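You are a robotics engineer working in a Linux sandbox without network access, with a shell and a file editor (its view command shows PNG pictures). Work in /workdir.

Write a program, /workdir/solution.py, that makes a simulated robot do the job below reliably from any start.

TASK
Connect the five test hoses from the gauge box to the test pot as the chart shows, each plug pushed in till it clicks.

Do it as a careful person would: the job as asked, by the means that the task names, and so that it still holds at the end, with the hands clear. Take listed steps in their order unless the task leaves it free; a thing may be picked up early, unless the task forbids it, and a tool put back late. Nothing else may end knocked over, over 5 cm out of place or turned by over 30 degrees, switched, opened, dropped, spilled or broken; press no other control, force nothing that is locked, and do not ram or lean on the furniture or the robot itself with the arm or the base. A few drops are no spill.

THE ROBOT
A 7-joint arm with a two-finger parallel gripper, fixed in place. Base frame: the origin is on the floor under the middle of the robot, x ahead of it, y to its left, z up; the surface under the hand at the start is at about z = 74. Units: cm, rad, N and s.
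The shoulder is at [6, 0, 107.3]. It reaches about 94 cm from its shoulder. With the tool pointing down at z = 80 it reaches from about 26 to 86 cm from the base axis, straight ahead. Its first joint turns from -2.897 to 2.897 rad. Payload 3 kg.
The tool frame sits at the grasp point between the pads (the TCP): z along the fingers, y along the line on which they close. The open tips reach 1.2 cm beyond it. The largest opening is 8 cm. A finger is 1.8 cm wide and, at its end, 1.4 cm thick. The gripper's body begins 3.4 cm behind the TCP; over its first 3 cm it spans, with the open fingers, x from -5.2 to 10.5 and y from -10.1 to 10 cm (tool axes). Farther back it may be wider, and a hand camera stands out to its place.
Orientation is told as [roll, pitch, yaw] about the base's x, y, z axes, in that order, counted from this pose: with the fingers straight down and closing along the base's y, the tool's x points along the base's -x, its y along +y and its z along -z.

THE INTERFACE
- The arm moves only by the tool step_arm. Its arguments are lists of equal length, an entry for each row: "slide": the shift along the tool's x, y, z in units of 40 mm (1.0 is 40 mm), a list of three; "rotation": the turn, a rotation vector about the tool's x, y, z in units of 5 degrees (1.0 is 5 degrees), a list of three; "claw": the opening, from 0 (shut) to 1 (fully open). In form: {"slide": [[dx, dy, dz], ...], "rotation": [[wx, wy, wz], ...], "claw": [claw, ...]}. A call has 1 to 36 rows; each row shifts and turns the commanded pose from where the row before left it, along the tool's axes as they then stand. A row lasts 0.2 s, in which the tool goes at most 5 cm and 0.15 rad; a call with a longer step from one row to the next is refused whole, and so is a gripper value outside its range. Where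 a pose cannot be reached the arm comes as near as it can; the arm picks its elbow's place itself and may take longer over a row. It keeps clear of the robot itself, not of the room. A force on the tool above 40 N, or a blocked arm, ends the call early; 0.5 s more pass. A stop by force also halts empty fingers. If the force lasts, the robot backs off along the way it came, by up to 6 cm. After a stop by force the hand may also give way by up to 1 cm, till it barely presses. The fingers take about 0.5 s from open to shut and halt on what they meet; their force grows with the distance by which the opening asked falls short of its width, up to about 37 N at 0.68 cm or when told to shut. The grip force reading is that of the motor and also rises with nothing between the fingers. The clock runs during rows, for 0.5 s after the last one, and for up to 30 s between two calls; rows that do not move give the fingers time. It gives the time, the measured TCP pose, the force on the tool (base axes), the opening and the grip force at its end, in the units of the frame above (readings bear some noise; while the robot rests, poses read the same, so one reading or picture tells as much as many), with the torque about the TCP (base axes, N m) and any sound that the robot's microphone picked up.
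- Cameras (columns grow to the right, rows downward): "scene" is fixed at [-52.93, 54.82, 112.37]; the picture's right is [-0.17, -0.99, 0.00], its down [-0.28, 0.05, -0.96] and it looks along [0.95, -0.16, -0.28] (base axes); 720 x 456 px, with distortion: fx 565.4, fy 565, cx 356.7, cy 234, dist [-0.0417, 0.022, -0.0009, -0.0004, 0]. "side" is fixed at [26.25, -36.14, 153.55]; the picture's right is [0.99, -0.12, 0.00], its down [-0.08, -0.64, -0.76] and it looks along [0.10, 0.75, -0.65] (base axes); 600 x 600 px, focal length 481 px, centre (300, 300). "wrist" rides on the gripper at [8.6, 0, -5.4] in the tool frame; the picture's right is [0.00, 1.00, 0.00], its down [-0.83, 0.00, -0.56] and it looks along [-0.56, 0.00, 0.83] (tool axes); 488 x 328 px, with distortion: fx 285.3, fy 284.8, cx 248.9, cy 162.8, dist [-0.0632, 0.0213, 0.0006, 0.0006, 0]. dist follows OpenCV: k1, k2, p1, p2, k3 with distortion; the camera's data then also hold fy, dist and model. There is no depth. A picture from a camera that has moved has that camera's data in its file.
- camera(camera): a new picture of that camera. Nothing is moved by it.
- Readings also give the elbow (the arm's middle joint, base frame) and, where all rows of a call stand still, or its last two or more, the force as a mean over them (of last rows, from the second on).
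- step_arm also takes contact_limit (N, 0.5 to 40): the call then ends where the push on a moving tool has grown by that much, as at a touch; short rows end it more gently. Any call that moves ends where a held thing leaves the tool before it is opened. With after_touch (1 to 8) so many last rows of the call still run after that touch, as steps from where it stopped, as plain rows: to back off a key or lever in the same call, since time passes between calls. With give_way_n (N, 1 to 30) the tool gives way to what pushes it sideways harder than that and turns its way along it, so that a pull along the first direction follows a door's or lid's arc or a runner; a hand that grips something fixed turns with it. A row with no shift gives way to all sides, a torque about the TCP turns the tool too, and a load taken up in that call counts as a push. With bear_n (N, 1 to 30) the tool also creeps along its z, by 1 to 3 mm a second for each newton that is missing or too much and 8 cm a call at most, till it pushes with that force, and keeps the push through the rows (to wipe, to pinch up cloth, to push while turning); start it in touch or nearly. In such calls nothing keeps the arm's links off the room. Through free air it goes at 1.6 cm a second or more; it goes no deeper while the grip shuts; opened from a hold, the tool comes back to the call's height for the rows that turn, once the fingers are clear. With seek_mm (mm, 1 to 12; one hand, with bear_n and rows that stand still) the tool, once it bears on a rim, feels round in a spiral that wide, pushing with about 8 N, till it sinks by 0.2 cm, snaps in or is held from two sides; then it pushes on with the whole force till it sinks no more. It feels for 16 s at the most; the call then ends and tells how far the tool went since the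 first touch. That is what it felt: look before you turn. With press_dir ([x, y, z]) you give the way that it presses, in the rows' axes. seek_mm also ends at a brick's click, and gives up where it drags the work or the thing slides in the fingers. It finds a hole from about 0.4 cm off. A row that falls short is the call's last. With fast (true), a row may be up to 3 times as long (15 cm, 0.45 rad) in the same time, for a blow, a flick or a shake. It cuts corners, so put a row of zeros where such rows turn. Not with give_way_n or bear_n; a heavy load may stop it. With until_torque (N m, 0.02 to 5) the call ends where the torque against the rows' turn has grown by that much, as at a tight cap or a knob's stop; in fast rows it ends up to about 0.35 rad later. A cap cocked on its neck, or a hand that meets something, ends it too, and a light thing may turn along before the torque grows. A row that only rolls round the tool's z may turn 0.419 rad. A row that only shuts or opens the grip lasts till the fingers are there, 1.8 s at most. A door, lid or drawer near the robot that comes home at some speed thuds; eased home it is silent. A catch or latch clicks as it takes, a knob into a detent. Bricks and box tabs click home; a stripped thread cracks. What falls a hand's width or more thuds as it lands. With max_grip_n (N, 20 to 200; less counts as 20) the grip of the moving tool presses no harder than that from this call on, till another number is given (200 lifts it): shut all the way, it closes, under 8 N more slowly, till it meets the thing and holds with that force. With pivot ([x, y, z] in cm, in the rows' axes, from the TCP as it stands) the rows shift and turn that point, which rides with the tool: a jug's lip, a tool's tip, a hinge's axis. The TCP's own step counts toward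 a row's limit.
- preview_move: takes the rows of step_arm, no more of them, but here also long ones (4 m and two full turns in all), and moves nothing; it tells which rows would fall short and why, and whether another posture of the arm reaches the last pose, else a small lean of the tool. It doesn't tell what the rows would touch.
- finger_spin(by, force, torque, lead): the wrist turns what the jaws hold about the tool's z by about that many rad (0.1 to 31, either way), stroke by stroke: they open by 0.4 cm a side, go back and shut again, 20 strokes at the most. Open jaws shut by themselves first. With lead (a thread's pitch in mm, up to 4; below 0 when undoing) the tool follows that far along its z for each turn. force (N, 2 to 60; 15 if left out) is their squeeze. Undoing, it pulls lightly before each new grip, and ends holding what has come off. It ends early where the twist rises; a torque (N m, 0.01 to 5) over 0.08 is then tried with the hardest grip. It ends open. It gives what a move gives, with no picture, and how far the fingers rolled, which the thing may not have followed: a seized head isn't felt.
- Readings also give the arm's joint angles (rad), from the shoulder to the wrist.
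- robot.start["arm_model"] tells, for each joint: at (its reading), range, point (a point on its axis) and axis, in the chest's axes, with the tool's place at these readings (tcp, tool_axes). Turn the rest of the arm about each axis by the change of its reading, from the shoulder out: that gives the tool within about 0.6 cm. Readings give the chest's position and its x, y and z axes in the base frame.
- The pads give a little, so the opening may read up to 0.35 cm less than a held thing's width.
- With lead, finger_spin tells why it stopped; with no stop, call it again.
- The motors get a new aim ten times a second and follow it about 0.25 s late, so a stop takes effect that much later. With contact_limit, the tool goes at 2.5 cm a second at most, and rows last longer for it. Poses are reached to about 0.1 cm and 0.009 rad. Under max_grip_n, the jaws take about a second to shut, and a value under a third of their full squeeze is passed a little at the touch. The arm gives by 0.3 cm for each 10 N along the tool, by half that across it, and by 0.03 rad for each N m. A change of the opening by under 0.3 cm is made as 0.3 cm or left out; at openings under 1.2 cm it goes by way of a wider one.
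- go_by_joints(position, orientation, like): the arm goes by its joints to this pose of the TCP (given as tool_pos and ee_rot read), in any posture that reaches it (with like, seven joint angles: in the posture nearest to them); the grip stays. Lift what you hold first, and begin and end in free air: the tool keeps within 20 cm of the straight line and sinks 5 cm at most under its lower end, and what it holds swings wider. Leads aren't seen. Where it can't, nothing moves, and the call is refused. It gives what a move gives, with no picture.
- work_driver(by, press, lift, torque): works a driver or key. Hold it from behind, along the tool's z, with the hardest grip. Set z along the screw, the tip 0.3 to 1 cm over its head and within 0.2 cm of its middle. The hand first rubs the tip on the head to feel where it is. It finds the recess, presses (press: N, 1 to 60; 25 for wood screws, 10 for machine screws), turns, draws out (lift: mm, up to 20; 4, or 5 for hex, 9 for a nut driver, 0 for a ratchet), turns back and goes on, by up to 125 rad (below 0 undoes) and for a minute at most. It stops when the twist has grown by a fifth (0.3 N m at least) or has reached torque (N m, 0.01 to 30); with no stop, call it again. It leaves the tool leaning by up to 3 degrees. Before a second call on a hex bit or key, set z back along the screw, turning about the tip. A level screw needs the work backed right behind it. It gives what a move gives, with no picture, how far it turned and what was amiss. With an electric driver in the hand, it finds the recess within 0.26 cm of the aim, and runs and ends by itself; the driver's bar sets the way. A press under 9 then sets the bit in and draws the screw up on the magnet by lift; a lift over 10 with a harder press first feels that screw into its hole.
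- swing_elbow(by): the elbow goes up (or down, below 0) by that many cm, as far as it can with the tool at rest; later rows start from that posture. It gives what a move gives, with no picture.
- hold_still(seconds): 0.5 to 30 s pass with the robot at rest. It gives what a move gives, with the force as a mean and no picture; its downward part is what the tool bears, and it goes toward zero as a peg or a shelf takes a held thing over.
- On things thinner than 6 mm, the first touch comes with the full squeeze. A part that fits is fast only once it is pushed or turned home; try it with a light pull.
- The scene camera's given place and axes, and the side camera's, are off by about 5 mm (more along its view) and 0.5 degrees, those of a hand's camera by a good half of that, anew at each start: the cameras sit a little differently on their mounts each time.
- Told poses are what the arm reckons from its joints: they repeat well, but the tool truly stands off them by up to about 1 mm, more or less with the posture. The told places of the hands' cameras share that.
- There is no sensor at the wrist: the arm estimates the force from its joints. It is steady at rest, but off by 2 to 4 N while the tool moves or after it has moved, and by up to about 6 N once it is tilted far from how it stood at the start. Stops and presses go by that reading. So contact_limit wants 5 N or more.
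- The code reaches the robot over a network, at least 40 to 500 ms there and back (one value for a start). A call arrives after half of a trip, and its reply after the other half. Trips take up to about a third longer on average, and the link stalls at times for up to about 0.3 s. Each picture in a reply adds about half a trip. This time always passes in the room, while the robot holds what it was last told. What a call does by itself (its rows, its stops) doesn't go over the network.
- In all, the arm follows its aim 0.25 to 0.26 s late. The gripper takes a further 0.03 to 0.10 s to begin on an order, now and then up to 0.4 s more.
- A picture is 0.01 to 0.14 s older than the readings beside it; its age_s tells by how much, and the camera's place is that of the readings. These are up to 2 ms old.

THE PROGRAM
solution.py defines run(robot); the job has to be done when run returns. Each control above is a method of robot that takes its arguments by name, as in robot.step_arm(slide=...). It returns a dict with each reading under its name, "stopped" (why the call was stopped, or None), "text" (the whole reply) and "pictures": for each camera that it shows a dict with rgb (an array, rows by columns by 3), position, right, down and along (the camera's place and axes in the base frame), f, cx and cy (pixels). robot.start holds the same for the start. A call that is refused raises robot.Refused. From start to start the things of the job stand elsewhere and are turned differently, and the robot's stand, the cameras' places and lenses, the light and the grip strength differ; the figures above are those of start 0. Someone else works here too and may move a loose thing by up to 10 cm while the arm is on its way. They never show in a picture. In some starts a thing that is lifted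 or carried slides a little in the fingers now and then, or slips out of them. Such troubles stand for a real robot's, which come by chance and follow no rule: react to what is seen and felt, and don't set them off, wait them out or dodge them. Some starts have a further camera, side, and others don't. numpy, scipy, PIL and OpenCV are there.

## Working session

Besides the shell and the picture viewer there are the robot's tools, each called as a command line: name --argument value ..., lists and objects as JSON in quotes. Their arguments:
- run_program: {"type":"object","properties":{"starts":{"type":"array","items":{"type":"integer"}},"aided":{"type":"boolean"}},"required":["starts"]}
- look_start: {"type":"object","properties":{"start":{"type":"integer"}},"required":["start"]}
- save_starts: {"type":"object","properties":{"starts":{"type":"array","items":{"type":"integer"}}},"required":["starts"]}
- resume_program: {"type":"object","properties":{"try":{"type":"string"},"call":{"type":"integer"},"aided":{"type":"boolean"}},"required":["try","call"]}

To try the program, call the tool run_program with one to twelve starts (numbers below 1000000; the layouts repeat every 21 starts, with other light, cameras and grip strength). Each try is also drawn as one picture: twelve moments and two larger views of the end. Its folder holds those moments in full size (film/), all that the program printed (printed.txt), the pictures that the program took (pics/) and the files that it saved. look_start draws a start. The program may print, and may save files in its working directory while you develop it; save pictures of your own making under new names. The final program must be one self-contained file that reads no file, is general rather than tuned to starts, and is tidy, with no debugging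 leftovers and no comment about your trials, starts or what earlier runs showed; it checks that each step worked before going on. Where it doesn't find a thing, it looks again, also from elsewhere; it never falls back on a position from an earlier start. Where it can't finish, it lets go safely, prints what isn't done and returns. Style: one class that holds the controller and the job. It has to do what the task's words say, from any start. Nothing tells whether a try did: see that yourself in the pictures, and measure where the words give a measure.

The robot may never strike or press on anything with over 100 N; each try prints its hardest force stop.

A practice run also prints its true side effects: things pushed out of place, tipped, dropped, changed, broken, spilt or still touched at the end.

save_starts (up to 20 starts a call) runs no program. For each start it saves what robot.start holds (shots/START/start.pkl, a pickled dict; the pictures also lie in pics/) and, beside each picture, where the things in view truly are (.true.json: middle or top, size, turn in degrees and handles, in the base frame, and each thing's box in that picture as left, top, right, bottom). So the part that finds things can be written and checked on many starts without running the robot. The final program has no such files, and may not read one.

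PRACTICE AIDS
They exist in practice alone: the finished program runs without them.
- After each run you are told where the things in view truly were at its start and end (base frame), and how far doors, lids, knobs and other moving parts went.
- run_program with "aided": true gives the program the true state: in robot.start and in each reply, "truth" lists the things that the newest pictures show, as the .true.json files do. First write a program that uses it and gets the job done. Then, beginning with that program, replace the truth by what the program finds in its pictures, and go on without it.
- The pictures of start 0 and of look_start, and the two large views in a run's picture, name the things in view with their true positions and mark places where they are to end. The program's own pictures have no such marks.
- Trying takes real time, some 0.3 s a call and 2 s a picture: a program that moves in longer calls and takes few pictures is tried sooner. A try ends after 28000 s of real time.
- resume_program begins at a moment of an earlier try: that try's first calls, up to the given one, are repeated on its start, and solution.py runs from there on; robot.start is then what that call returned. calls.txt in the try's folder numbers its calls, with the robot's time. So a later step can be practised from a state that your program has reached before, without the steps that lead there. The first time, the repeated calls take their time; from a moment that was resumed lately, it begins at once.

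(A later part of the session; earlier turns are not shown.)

```bash
cd /workdir && sed -n 275,425p job.py
```

```text
            view = self.look(box.middle, BOX_VIEW + farther, 0.85, box.heading)
            found = follow_box(view, box)
            if found.score > 0.5 and not farther and np.abs(port_points(found) - port_points(box)).max() < 0.2:
                free = [port for port, _ in measure_rings(view, box, 0.4)]
                lost = {(colour, name) for colour, ports in self.chart.items() if ports[name] in free} & self.seated
                self.seated -= lost
                return unchanged and not lost
            if found.score > 0.5:
                box.middle, box.heading, farther, unchanged = found.middle, found.heading, 0, False
            else:
                farther += 8
        raise Trouble(f"the {name} wasn't found again")

    def study_chart(self, labels):
        for left, height, slant in ((8, 12, 1.25), (8, 18, 1.15), (-4, 14, 1.25), (20, 14, 1.25), (0, 12, 1.35)):
            view = self.paint(self.look(self.spot(14, left, 22), height, slant, self.bench.heading), self.pose, ())
            self.chart = read_chart(view, self.bench.heading, labels)
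            if self.chart:
                return
        raise Trouble("the chart couldn't be read")

    def prepare(self):
        for attempt in range(3):
            try:
                self.boxes = {}
                self.find_boxes()
                return self.study_chart(self.measure_boxes())
            except Trouble:
                if attempt == 2:
                    raise

    # Choosing

    def open_ends(self, colour):
        return [name for name in self.chart[colour] if (colour, name) not in self.seated]

    def port(self, colour, name):
        return port_points(self.boxes[name])[self.chart[colour][name]]

    def survey(self):
        """Finds the loose plugs of all hoses. Returns the pictures that it took."""
        self.untwist(0.5)
        side = 1 if self.on_bench(self.position)[1] > 0 else -1
        wide = [(-5, 30 * side, 36), (-13, 0, 36), (-5, -30 * side, 36)]
        close = [(6, -36 * side, 24), (-12, -14 * side, 24), (-12, 14 * side, 24), (6, 36 * side, 24), (-22, 36 * side, 30), (-22, -36 * side, 30)]
        views, seen = [], []
        for forward, left, height in wide + close:
            views.append(self.look_at_table(self.spot(forward, left), height, 0.2, self.bench.heading))
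            seen += [plug for colour in self.chart if self.open_ends(colour) for plug in find_plugs(views[-1], colour, self.strictness)]
            plugs = []
            for plug in sorted(seen, key=lambda plug: -plug.score):
                twins = [other for other in plugs if other.colour == plug.colour]
                if (self.on_bench(plug.centre)[0] < 20 and len(twins) < len(self.open_ends(plug.colour))
                        and all(np.linalg.norm(plug.centre - twin.centre) > 1.6 for twin in twins)):
                    plugs.append(plug)
            missing = 2 * len(self.chart) - len(self.seated) - len(plugs)
            if len(views) >= len(wide) and plugs and (not missing or self.searched >= missing):
                break
        self.loose, self.searched = plugs, missing
        return views

    def port_places(self, colour):
        """How far to the left a hose's two ports are, by box."""
        return {name: self.on_bench(self.port(colour, name))[1] for name in self.chart[colour]}

    def span(self, colour):
        return np.ptp(list(self.port_places(colour).values()))

    def drawback(self, plug, name, other, closes):
        """What speaks against taking a plug to a box while another lies loose; closes tells if the hose is then complete."""
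        ends, span = self.port_places(plug.colour), self.span(plug.colour)
        start, goal = self.on_bench(plug.centre)[1], ends[name]
        if other is plug:
            return 0.03 * abs(start - goal)
        forward, left = self.on_bench(other.centre)
        apart, crossed = abs(left - goal), (left - start) * (left - goal) < 0
        hemmed_in = smooth_step(forward + 3 * abs(np.sin(other.heading - self.bench.heading)), -8.5, -4.5) * (apart < 12 and forward < 3)
        covered = smooth_step(-apart, -5.0, -2.5) * smooth_step(forward, -19, -11) * (forward < 0)
        cost = 2.5 * hemmed_in + 8 * covered
        if other.colour == plug.colour:
            dragged, cramped = max(apart - span - 2, 0), max(14 - apart, 0)
            return cost + 0.4 * dragged + (1.0 if crossed else 0.15) * cramped + 0.7 * crossed
        twins = [self.on_bench(twin.centre)[1] - goal for twin in self.loose if twin.colour == plug.colour and twin is not plug]
        jostled = not closes and any(abs(twin) < 14 and abs(twin) - 1 < (left - goal) * np.sign(twin) < 21 for twin in twins)
        under_arc = smooth_step(forward + 0.6 * span, -4, 1) * (closes and min(ends.values()) - 3 < left < max(ends.values()) + 3)
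        return cost + (2 + closes) * crossed + 1.5 * jostled + 8 * under_arc + 0.3 * (span > self.span(other.colour) + 3)

    def choose(self, views):
        """The plug to take next and the box that it goes to: the first move of the best order of all that are left."""
        plugs = self.loose

        @functools.cache
        def drawback(k, name, other, closes):
            return self.drawback(plugs[k], name, plugs[other], closes)

        @functools.cache
        def orders(loose, ends):
            costs = {}
            for k, (colour, name) in itertools.product(sorted(loose), sorted(ends)):
                if colour == plugs[k].colour:
                    closes = sum(end[0] == colour for end in ends) == 1
                    later = min(orders(loose - {k}, ends - {(colour, name)}).values(), default=0)
                    costs[k, name] = later + sum(drawback(k, name, other, closes) for other in loose)
            return costs

        def effort(k, name):
            grips = self.plug_grips(plugs[k], name, views)
            return (min(grips[0].cost, 4) if grips else 4) / 2 + self.setbacks[plugs[k].colour] ** 2 / 2

        costs = orders(frozenset(range(len(plugs))), frozenset((colour, name) for colour in self.chart for name in self.open_ends(colour)))
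        k, name = min(costs, key=lambda move: costs[move] + effort(*move))
        return plugs[k], name

    # Gripping

    def seat_pose(self, grip, name, depth):
        """The pose at which the held plug's tip is so deep in its port."""
        angle = self.boxes[name].heading
        return make_pose(self.port(grip.colour, name) + (depth - grip.lead) * heading(angle) + grip.drop * UP, angle, grip.lean)

    def plug_grips(self, plug, name, views):
        """The grips with which the hand can both take the plug and push it home, the best first."""
        grips = []
        above = np.cross(plug.axis, leftward(plug.heading))
        for offset, lean in itertools.product((-0.8, -0.4, -1.2, -1.5, 0.0), (0.12, 0.2, 0.04, 0.28)):
            grip = Record(colour=plug.colour, width=PLUG_WIDTH, lead=PLUG_NOSE - offset, drop=0.66 + 0.4 * lean, lean=lean)
            home = self.seat_pose(grip, name, SEAT_DEPTH)
            tilt = lean + np.arcsin(plug.axis[2])
            if not (-0.3 < tilt < 0.32 and in_reach(home) and self.clearance([home], GRIP_OPENING) > 0.25):
                continue
            for skew in (0, 0.2, -0.2, 0.4, -0.4, 0.6, -0.6):
                grip.pose = make_pose(plug.centre + offset * plug.axis + grip.drop * above, plug.heading + skew, tilt)
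                grip.opening = GRIP_OPENING + 2.6 * abs(skew)
                if self.has_room(grip.pose, grip.opening):
                    grip.clutter = self.clutter(views, grip)
                    grip.cost = abs(offset + 0.8) + 6 * abs(lean - 0.1) + 2 * abs(skew) + 20 * grip.clutter
                    grips.append(grip)
                    break
        return sorted(grips, key=lambda grip: grip.cost)

    def has_room(self, pose, opening=GRIP_OPENING):
        return in_reach(pose) and self.clearance([pose], opening) > 0.4

    def crowding(self, views, pose, xs, ys, colours, lowest=0.0):
        """How surely hoses of these colours show over a grid of points at the finger tips, from so high over them."""
        views = sorted(views, key=lambda view: np.abs(project(view, pose[:3]) / view.matrix[:2, 2] - 1).max())[:2]
        column = (pose[:3] + grid_points(xs, ys, [1.0]) @ tool_axes(*pose[3:]).T)[:, None] + np.outer(np.arange(lowest, 4, 0.4), UP)
        shown = [np.min([sample(view.maps[colour], project(view, column), outside=1.0) for view in views], axis=0) for colour in colours]
        return smooth_step(np.max(shown, axis=(0, 2)), 0.5, 0.9).reshape(len(xs), len(ys))

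    def clutter(self, views, grip):
```

```bash
cd /workdir && cat dev.py build.sh t13.py sm.py; diff job_016.py job.py
```

```text
import pickle, traceback, time
STD={'stopped','text','time_s','tool_pos','ee_rot','ft_force','moment','opening','grasp_force','joint angles','elbow',"joints allow a turn about the tool's z of",'chest position','chest axes','truth','pictures','mean force','stops so far','arm_model'}
T0=time.time()
TWIST=False; RESUME=[]; CAP=1600; RNG=np.random.default_rng()
LOG=open('log.txt','w')
import builtins
def log(*a): builtins.print(*a,file=LOG,flush=True)
def rnd(x,n=2): return np.round(np.array(x,float),n).tolist()
class Spy:
    def __init__(s,robot): s.r=robot; s.start=robot.start; s.Refused=robot.Refused; s.n=0; s.truth=robot.start.get('truth',[]); s.t=0; s.pics=0
    def step_arm(s,**k):
        r=s.r.step_arm(**k); s.n+=1; s.t=r['time_s']; s.truth=r.get('truth',s.truth)
        o={a:b for a,b in k.items() if a not in('slide','rotation','claw','press_dir')}
        log(f"    #{s.n} t{r['time_s']} n{len(k['slide'])}",o or '',r['tool_pos'],'F',r['ft_force'],'op',r['opening'],'J',rnd(r['joint angles'],1),r['stopped'] or '',{a:b for a,b in r.items() if a not in STD} or '')
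        return r
    def go_by_joints(s,**k):
        try: r=s.r.go_by_joints(**k)
        except Exception as e: log('  REFUSED',e); raise
        s.n+=1; s.t=r['time_s']; log(f"    #{s.n} t{r['time_s']} by joints",r['tool_pos'],'J',rnd(r['joint angles'],1),r['stopped'] or ''); return r
    def swing_elbow(s,**k):
        r=s.r.swing_elbow(**k); s.n+=1; log('    swing',rnd(r['joint angles'],1)); return r
    def camera(s,**k):
        r=s.r.camera(**k); s.n+=1; s.pics+=1; s.truth=r.get('truth',s.truth); log(f'    #{s.n} picture {s.pics}'); return r
def true_plug(job,colour,near):
    T=[t for t in job.robot.truth if t['name']==colour+' hose plug']
    return min(T,key=lambda t:np.linalg.norm(t['centre']-near)) if T else None
class Dev(HoseJob):
    def prepare(s):
        for blob in RESUME:
            import base64,zlib
            S=pickle.loads(zlib.decompress(base64.b64decode(blob)))
            if np.linalg.norm(s.position-S['pos'])<0.5:
                s.boxes={k:Record(**{a:(np.array(b,np.float32 if a=='signs' else float) if isinstance(b,list) else b) for a,b in v.items()}) for k,v in S['boxes'].items()}
                s.mount=np.array(S['mount']); s.chart=S['chart']; s.seated=S['seated']; s.snagged=S['snagged']; s.opening=2.4; s.cap=s.robot.start['time_s']+S['more']; return
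        super().prepare()
    def inspect(s,plug):
        plug,views=super().inspect(plug)
        t=true_plug(s,plug.colour,plug.centre); e=''
        if t:
            d=plug.centre-t['centre']; h=np.radians(t['yaw']+90)
            e=f"ERR {rnd([d@heading(h),d@leftward(h),d[2]],1)} yaw {np.degrees(wrap(plug.heading-h)):.0f} tilt {t['tilt']}"
        log(f"  PLUG {plug.colour} at {rnd(s.on_bench(plug.centre),0)} z{plug.centre[2]:.2f} h{np.degrees(wrap(plug.heading-s.bench.heading)):.0f} pitch {np.degrees(np.arcsin(plug.axis[2])):.0f} sc {plug.score:.2f}",e)
        return plug,views
    def take(s,grip):
        log(f"  TAKE at {rnd(s.on_bench(grip.pose[:3]),0)} z{grip.pose[2]:.1f} yaw {np.degrees(wrap(grip.pose[3]-s.bench.heading)):.0f} tilt {grip.pose[4]:.2f}{' roll' if grip.pose[5] else ''} op {grip.opening:.1f} cost {grip.cost:.1f}",f"lead {grip.lead:.2f} cl {grip.clutter:.2f}" if hasattr(grip,'lean') else f"{'BODY' if grip.width>1 else 'HOSE'} {grip.behind}")
        super().take(grip)
    def carry(s,grip,name):
        if grip.colour in s.snagged: log('  WIDE')
        super().carry(grip,name); colour=grip.colour
        if not s.robot.truth: return
        s.picture(); t=true_plug(s,colour,s.position)
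        if t:
            h=s.boxes[name].heading; goal=s.seat_pose(grip,name,-1.6)[:3]; d=t['centre']-(s.port(colour,name)+(-1.6-PLUG_NOSE)*heading(h))-(s.position-goal); e=s.position-goal
            log(f"  HELD {colour} off {rnd([d@heading(h),d@leftward(h),d[2]],1)} yaw {np.degrees(wrap(np.radians(t['yaw']+90)-h)):.0f} tilt {t['tilt']} drift {rnd([e@heading(h),e@leftward(h),e[2]],1)}")
    def free_place(s,colour,point,views):
        p=super().free_place(colour,point,views); log(f"{'    ' if point[2]>78 else '  '}TO {rnd(p,0)}"); return p
    def pick_up(s,grip,views):
        if TWIST and s.span(grip.colour)>28 and s.setbacks[grip.colour]<1:
            d=RNG.choice([-0.12,-0.08,0.08,0.12]); pose=grip.pose+np.r_[0,0,0,0,d,0]
            if in_reach(pose) and s.clearance([pose],grip.opening)>0.3: grip.pose=pose; log(f'  TWIST {d}')
        super().pick_up(grip,views)
        if np.linalg.norm(s.position-grip.pose[:3])>1: log('  BACKOUT')
    def let_go(s):
        n=s.robot.n; super().let_go()
        if s.robot.n-n>3: log(f'  HOOKED {s.robot.n-n}')
    def hose_grips(s,plug,views):
        log(f"  PULL {plug.colour} plug {rnd(s.on_bench(plug.centre),0)} h{np.degrees(wrap(plug.heading-s.bench.heading)):.0f}")
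        return super().hose_grips(plug,views)
    def check_box(s,name):
        global follow_box
        f=follow_box; hist=[]; n=len(s.seated)
        def spy(view,box):
            r=f(view,box); hist.append(f"{r.score:.2f}/{np.abs(port_points(r)-port_points(box)).max():.2f} free {[p for p,_ in measure_rings(view,box,0.4)]}"); return r
        follow_box=spy
        try: ok=super().check_box(name); return ok
        finally: follow_box=f; log('   BOX' if len(hist)==1 and n==len(s.seated) else '  BOXCHANGE',name,*hist,'seated',sorted(s.chart[c][b] for c,b in s.seated if b==name),'pic',s.robot.pics)
    def survey(s):
        log(f'WORK t{s.robot.t} real {time.time()-T0:.0f} cpu {time.process_time():.0f} pic {s.robot.pics}')
        if s.robot.t>CAP or s.robot.t>getattr(s,'cap',9999): raise KeyError('dev time cap')
        v=super().survey(); p=s.loose
        log(f"   SURVEY views {len(v)}",' '.join(f"{q.colour[:3]}({s.on_bench(q.centre)[0]:.0f},{s.on_bench(q.centre)[1]:.0f},{np.degrees(wrap(q.heading-s.bench.heading)):.0f})" for q in sorted(p,key=lambda q:-s.on_bench(q.centre)[1])))
        return v
    def push_home(s,grip,name):
        colour=grip.colour; f=heading(s.boxes[name].heading); m=s.seat_pose(grip,name,0); F=s.force; hist=[]; mv=s.move
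        def move(*a,**k):
            r=mv(*a,**k); hist.append(f"{'S' if 'seek_mm' in k else ''}{(s.position-m[:3])@f:.2f}/{(F-s.force)@f:.0f}{'r%.0f'%np.degrees(s.pose[4]-m[4]) if abs(s.pose[4]-m[4])>0.025 else ''}{'*' if 'heard' in s.reply else ''}"); return r
        s.move=move
        try: super().push_home(grip,name)
        finally: del s.move; d=s.position-m[:3]; log('  PUSH',colour,name,' '.join(hist),'side/up',rnd([d@leftward(s.boxes[name].heading),d[2]]))
real=builtins.print
def print(*a): log('  PRINT',*a)
def run(robot):
    j=Dev(Spy(robot))
    try: j.run()
    except Exception: log(traceback.format_exc()); real(traceback.format_exc()[-300:])
    log('END',len(j.seated),'t',j.robot.t,dict(j.setbacks))
    real('seated',len(j.seated),'t',j.robot.t)
    pickle.dump(dict(boxes=j.boxes,mount=j.mount,bench=j.bench,chart=j.chart,seated=j.seated),open('state.pkl','wb'))
cat vis.py job.py dev.py > solution.py && python -m py_compile solution.py && python -m pyflakes vis.py 2>/dev/null; cat vis.py job.py > main.py
from off import *
for run,k in (('013_start130',9),('013_start130',16),('015_start130',2),('015_start130',4),('013_start143',0),('013_start143',4),('013_start143',7),('013_start132',5),('013_start132',6),('013_start136',10),('013_start127',0),('013_start127',5)):
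    o=Off(run); j=o.j
    if run[:3]=='015': o.rounds[0]+=[f'  PUSH {c} {n} *' for c in j.chart for n in j.chart[c] if (c,n)!=('red','gauge box')] if k else []
    v=o.at(k); out=[]
    for p in j.loose:
        if abs(j.on_bench(p.centre)[1])>20: continue
        G=j.body_grips(p,v); H=j.hose_grips(p,v); f=lambda G:(lambda g:f'{g.cost:.0f}@{g.behind}')(min(G,key=lambda g:g.cost)) if G else None
        D=[j.plug_grips(p,n,v) for n in j.open_ends(p.colour)][:1]
        out.append(f"{tag(j,p)} d{[round(float(d[0].clutter),2) if d else None for d in D][0]} b{f(G)} h{f(H)}")
    print(run[-3:],k,' | '.join(out))
# one short line per run: each round in a word
import glob,sys,re
for d in sorted(glob.glob(f'runs/{sys.argv[1]}*')):
    T=open(d+'/log.txt').read(); out=[]
    for k,r in enumerate(T.split('WORK')[1:]):
        w=''
        m=re.search(r'  PUSH (\w+) (\w)(.*)',r); p=re.search(r'  PULL (\w+)',r); q=re.search(r'  PLUG (\w+)',r)
        if m: w=m[1][:3]+m[2].upper()+('s' if ' S' in m[3] else '')+('~' if re.search(r'\dr',m[3]) else '')
        elif p: w='pull-'+p[1][:3]
        elif q: w=q[1][:3]
        for key,t in (('TWIST','t'),('BACKOUT','b'),('HOOKED','H'),('BOXCHANGE','X'),("'pop'",'P'),('passed its limit','F')):
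            if key in r: w+='.'+t
        e=re.search(r'PRINT (?:Trying again: )?(?:\w+ hose: )?(.*)',r)
        if e: w+='!'+'_'.join(e[1].replace('the ','').split()[:4])
        out.append((f'{k}:' if k%5==0 or '!' in w or 'pull' in w else '')+w)
    print(d[-3:],' '.join(out),'|',(re.search(r'END (\d+ t \S+)',T) or [0,''])[1])
75c75
<         self.source = None
---
>         self.rest = None
360c360
<         return cost + 2 * crossed + 1.5 * jostled + 8 * under_arc + 0.3 * (span > self.span(other.colour) + 3)
---
>         return cost + (2 + closes) * crossed + 1.5 * jostled + 8 * under_arc + 0.3 * (span > self.span(other.colour) + 3)
408c408
<                 if self.can_grip(grip):
---
>                 if self.has_room(grip.pose, grip.opening):
415,416c415,416
<     def can_grip(self, grip):
<         return in_reach(grip.pose) and self.clearance([grip.pose], grip.opening) > 0.4
---
>     def has_room(self, pose, opening=GRIP_OPENING):
>         return in_reach(pose) and self.clearance([pose], opening) > 0.4
442c442
<         self.source = grip.pose
---
>         self.rest = grip.pose
473,474c473,474
<     def put_back(self):
<         """Lays what is still held back where it was taken, and lets go."""
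---
>     def put_down(self):
>         """Lays what is held at its resting place, and lets go."""
476,478c476,479
<             if np.linalg.norm(self.pose[:2] - self.source[:2]) > 1:
<                 self.move(*self.way_to(self.source), pace=1.0, contact_limit=11)
<             self.move(np.r_[self.pose[:2], self.source[2] + 0.3, self.pose[3:]], pace=0.5, contact_limit=8)
---
>             if np.linalg.norm(self.pose[:2] - self.rest[:2]) > 1:
>                 self.move(*self.way_to(self.rest), pace=1.0, contact_limit=11)
>             low = np.r_[self.pose[:2], self.rest[2] + 0.3, self.pose[3:]]
>             self.move(*itertools.takewhile(self.has_room, self.line([low], 0.5)), contact_limit=8)
495,496c496,497
<         """Takes a loose plug to its port, or draws it into the open if it can't be gripped well where it lies."""
<         body_grips = []
---
>         """Takes a loose plug to its port, or into the open if it can't be gripped well where it lies."""
>         grips = []
500,503c501,505
<                 grips = [grip for grip in self.plug_grips(found, name, close) if grip.clutter < 0.12]
<                 if grips:
<                     return self.plug_in(grips[0], name, close)
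<                 body_grips = self.body_grips(found, close)
---
>                 for grip in self.plug_grips(found, name, close):
>                     if grip.clutter < 0.12:
>                         self.pick_up(grip, close)
>                         return self.plug_in(grip, name, views)
>                 grips = self.body_grips(found, close)
507c509,517
<         self.pull_clear(plug, body_grips + self.hose_grips(plug, views), views)
---
>         grip = min(grips + self.hose_grips(plug, views), key=lambda grip: grip.cost, default=None)
>         if not grip:
>             raise Trouble("neither the plug nor its hose can be gripped")
>         if grip.width == PLUG_WIDTH:
>             self.pick_up(grip, close)
>             self.find_rest(grip, views)
>             self.put_down()
>         else:
>             self.pull_clear(plug, self.inspect_hose(grip), views)
510d519
<         self.pick_up(grip, views)
511a521
>         self.find_rest(grip, views)
523c533
<         if beside.max(0).min() > 0.5 and in_reach(out) and self.clearance([out], PLUG_WIDTH) > 0.3:
---
>         if beside.max(0).min() > 0.5 and self.has_room(out, PLUG_WIDTH):
591c601
<     def grips_across(self, views, part):
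---
>     def grips_across(self, views, part, flips=(0, np.pi), rolls=(0,)):
594c604
<         for back, skew, tilt in itertools.product((0, np.pi), (0, 0.4, -0.4, 0.7, -0.7), (0.05, 0.25)):
---
>         for flip, skew, tilt in itertools.product(flips, (0, 0.4, -0.4, 0.7, -0.7), (0.05, 0.25)):
596c606
<             for roll in (0, 0.08, -0.08) if part.width == PLUG_WIDTH else (0,):
---
>             for roll in rolls:
598,601c608,611
<                 pose = make_pose(np.r_[part.point[:2], max(part.point[2], lowest)], part.angle + back + skew, tilt, roll)
<                 grip = Record(**vars(part), pose=pose, opening=opening, back=back)
<                 if self.can_grip(grip):
<                     grip.cost = abs(part.behind) + 2 * back + 2 * abs(skew) + 8 * tilt + 60 * self.clutter(views, grip)
---
>                 pose = make_pose(np.r_[part.point[:2], max(part.point[2], lowest)], part.angle + flip + skew, tilt, roll)
>                 if self.has_room(pose, opening):
>                     grip = Record(**vars(part), pose=pose, opening=opening, flip=flip, lead=PLUG_NOSE + part.behind, drop=0.0)
>                     grip.cost = abs(part.behind) + 2 * flip + 2 * abs(skew) + 8 * tilt + 60 * self.clutter(views, grip)
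606a617
>         """The grips that serve to lay a plug down elsewhere."""
609c620
<         return [grip for part in parts for grip in self.grips_across(views, part)]
---
>         return [grip for part in parts for grip in self.grips_across(views, part, flips=(0,), rolls=(0, 0.08, -0.08))]
611a623,624
>         """The grips along a plug's hose. A half hidden plug may have been seen the wrong way round."""
>         trace = max((trace_hose(views, plug, plug.heading + flip) for flip in (0, np.pi)), key=lambda trace: min(len(trace), 6))
613c626
<                  for behind, (point, angle) in enumerate(trace_hose(views, plug)[1:], 5)]
---
>                  for behind, (point, angle) in enumerate(trace[1:], 5)]
629,632c642,645
<     def free_place(self, plug, views):
<         """A place for a plug in the open, not far from where it lies and within easy reach of its hose."""
<         here = self.on_bench(plug.centre)
<         anchors = [left for name, left in self.port_places(plug.colour).items() if (plug.colour, name) in self.seated]
---
>     def free_place(self, colour, point, views):
>         """A place for a plug in the open, not far from a point and within easy reach of its hose."""
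>         here = self.on_bench(point)
>         anchors = [left for name, left in self.port_places(colour).items() if (colour, name) in self.seated]
636c649
<             busy = sum(hose_likeness(views, colour, self.spot(*place) + patch).mean() for colour in self.chart if colour != plug.colour)
---
>             busy = sum(hose_likeness(views, other, self.spot(*place) + patch).mean() for other in self.chart if other != colour)
639c652
<             return 30 * busy + 0.15 * way + max(6 - way, 0) + sum(0.4 * max(12 - gap, gap - self.span(plug.colour), 0) for gap in apart)
---
>             return 40 * busy + 0.15 * way + max(6 - way, 0) + sum(0.4 * max(12 - gap, gap - self.span(colour), 0) for gap in apart)
641c654
<         return min((np.array([forward, np.clip(here[1] + shift, -38, 38)]) for forward in (-12, -15, -18) for shift in range(-12, 13, 3)), key=cost)
---
>         return min((np.array([forward, np.clip(here[1] + shift, -38, 38)]) for forward in (-12, -15, -18) for shift in range(-15, 16, 3)), key=cost)
643,649c656,664
<     def pull_clear(self, plug, grips, views):
<         """Draws a plug into the open in front of the boxes, with the best of these grips on it or on its hose."""
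<         if not grips:
<             raise Trouble("neither the plug nor its hose can be gripped")
<         grip = min(grips, key=lambda grip: grip.cost)
<         if grip.width == HOSE_WIDTH:
<             grip = self.inspect_hose(grip)
---
>     def find_rest(self, grip, views):
>         """Picks a free place near the hand at which the held plug can be laid down, facing the boxes."""
>         forward, left = self.free_place(grip.colour, self.position, views)
>         pose = make_pose(self.spot(forward - 1, left, 1.5), self.bench.heading, 0.12)
>         if self.has_room(pose):
>             self.rest = pose
> 
>     def pull_clear(self, plug, grip, views):
>         """Draws a plug into the open in front of the boxes, by its hose."""
651c666
<         forward, left = self.free_place(plug, views)
---
>         forward, left = self.free_place(plug.colour, plug.centre, views)
653,655c668,670
<         turn = np.clip(wrap(self.bench.heading + grip.back - grip.pose[3]), -1.5, 1.5)
<         ways = [self.line([raised(self.pose, goal[2]), np.r_[goal, grip.pose[3] + share * turn, 0.05, grip.pose[5]]], 1.0) for share in (1, 0.5, 0)]
<         way = max((list(itertools.takewhile(lambda step: in_reach(step) and self.clearance([step], 1.0) > 0.4, way)) for way in ways), key=len)
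---
>         turn = np.clip(wrap(self.bench.heading + grip.flip - grip.pose[3]), -1.5, 1.5)
>         ways = [self.line([raised(self.pose, goal[2]), np.r_[goal, grip.pose[3] + share * turn, 0.05, 0]], 1.0) for share in (1, 0.5, 0)]
>         way = max((list(itertools.takewhile(self.has_room, way)) for way in ways), key=len)
692c707
<                 self.put_back()
---
>                 self.put_down()
```

```bash
cd /workdir && sed -n 425,452p job.py; cat off.py; timeout 550 python t13.py
```

```text
    def clutter(self, views, grip):
        """How much of other hoses and plugs lies under the fingers or between them; a grip that failed there counts too."""
        inner, outer = grip.opening / 2 - 0.15, grip.opening / 2 + 1.4
        across = np.linspace(inner, outer, 5)
        under = self.crowding(views, grip.pose, np.linspace(-1, 1, 6), np.r_[-across, across], self.chart)
        others = set(self.chart) - {grip.colour}
        between = self.crowding(views, grip.pose, np.linspace(-0.6, 0.6, 4), np.linspace(-inner, inner, 13), others, grip.width - 0.3)
        noses = np.array([plug.centre + 2.5 * plug.axis - grip.pose[:3] for plug in self.loose]) @ tool_axes(*grip.pose[3:])
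        nose_caught = np.any((np.abs(noses[:, :2]) < (1.5, outer + 0.4)).all(1))
        misses = sum(np.linalg.norm(miss[:2] - grip.pose[:2]) < (0.6 if grip.width == PLUG_WIDTH else 2.5) for miss in self.misses)
        return under.mean() + 0.25 * between.max(1).mean() + 0.2 * nose_caught + 0.15 * misses

    def take(self, grip):
        """Comes down on a plug or hose and shuts the fingers; checks that they hold it."""
        self.opening = grip.opening
        self.travel(shifted(grip.pose, 4.5 * UP))
        self.move(grip.pose, pace=0.5, contact_limit=10) or self.move(grip.pose, pace=0.15, contact_limit=10)
        self.rest = grip.pose
        if self.position[2] < grip.pose[2] + 0.42:
            self.set_fingers(0.0)
        if not self.holds(grip):
            self.misses.append(grip.pose)
            raise Trouble("the fingers didn't get hold of it")

    def holds(self, grip):
        return abs(self.reply["opening"] - grip.width) <= 0.22

    def check_hold(self, grip):
# offline: rebuild the job's state at a round of an earlier run
import pickle,glob,os,json,re,time
from PIL import Image
exec(open('main.py').read())
class Fake:
    def __init__(s): s.start=dict(tool_pos=[40,30,100],ft_force=[0,0,0],ee_rot=[0,0,0])
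class Off:
    def __init__(s,run):
        s.d=d=glob.glob(f'runs/{run}')[0]; S=pickle.load(open(d+'/state.pkl','rb'))
        s.F=sorted(glob.glob(d+'/pics/*_wrist.png'),key=lambda f:int(os.path.basename(f).split('_')[0]))
        j=s.j=HoseJob(Fake()); j.boxes=S['boxes']; j.mount=S['mount']; j.chart=S['chart']
        s.rounds=[r.split('\n') for r in open(d+'/log.txt').read().split('WORK')[1:]]
    def view(s,n):
        j=s.j; p=json.load(open(s.F[n][:-4]+'.json')); p['rgb']=np.array(Image.open(s.F[n]).convert('RGB')); v=remount(make_view(p),j.mount)
        place,ax=v.told; y=ax[:,0]; yaw=np.arctan2(-y[0],y[1]); tilt=np.arctan2(ax[:,2]@heading(yaw),-ax[2,2])-CAMERA_TILT
        j.opening=2.6
        return j.paint(v,np.r_[place-tool_axes(yaw,tilt)@CAMERA_PLACE,yaw,tilt],j.solids())
    def at(s,k):
        j=s.j; j.seated=set()
        for r in s.rounds[:k]:
            for l in r:
                m=re.match(r'  PUSH (\w+) (gauge box|test pot) (.*)',l)
                if m and '*' in m[3]: j.seated.add((m[1],m[2]))
        L=s.rounds[k]; n=int(L[0].split()[-1]); cnt=int(next(l for l in L if 'SURVEY' in l).split()[2])
        it=iter(range(n+1,n+cnt+1)); j.untwist=lambda x:None; last=[0]
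        def look(*a):
            last[0]=next(it,last[0]); return s.view(last[0])
        j.look_at_table=look; j.searched=0
        s.pics=[int(l.split()[-1]) for l in L if re.search(r'picture \d+$',l)][cnt:]
        return j.survey()
def tag(j,p): f,l=j.on_bench(p.centre); return f'{p.colour[:3]}({f:.0f},{l:.0f})'
130 9 red(-13,9) d0.27 b18@0.5 h20@19
130 16 red(-13,9) dNone b24@-0.2 h20@19
130 2 red(-15,10) dNone b20@0.5 h23@21
130 4 red(-16,12) d0.36 b19@-0.2 h23@22
143 0 red(-11,19) d0.06 b7@1.2 h5@5 | bla(-9,10) d0.0 b1@0.5 h6@6 | yel(-10,14) d0.03 b2@-0.2 h5@5 | yel(-6,3) d0.0 b1@0.5 h5@5 | gre(-9,-13) d0.0 b1@-0.2 h5@5
143 4 red(-10,18) d0.0 b2@0.5 h5@5 | yel(-9,14) d0.0 b1@0.5 h5@5 | gre(-9,-7) d0.08 b7@-0.2 h17@5
143 7 gre(-22,-16) d0.0 b3@1.2 h11@5 | yel(-16,6) d0.13 b6@-0.9 h5@5
132 5 bla(-6,15) dNone bNone h10@8 | gre(-5,-4) dNone bNone h16@14
132 6 bla(-6,15) d0.03 b8@1.2 h9@8 | gre(-6,-4) d0.25 b18@0.5 h11@9
136 10 yel(-9,5) dNone b10@-0.2 h15@13
127 0 yel(-8,-6) d0.0 b1@-0.2 h5@5 | bla(-6,9) d0.0 b2@1.2 h5@5 | yel(-12,4) d0.0 b1@-0.2 h5@5 | gre(-16,-12) d0.03 b2@0.5 h11@5
127 5 yel(-14,13) d0.0 b1@-0.2 h6@6 | bla(-19,13) d0.0 b1@0.5 h5@5
```

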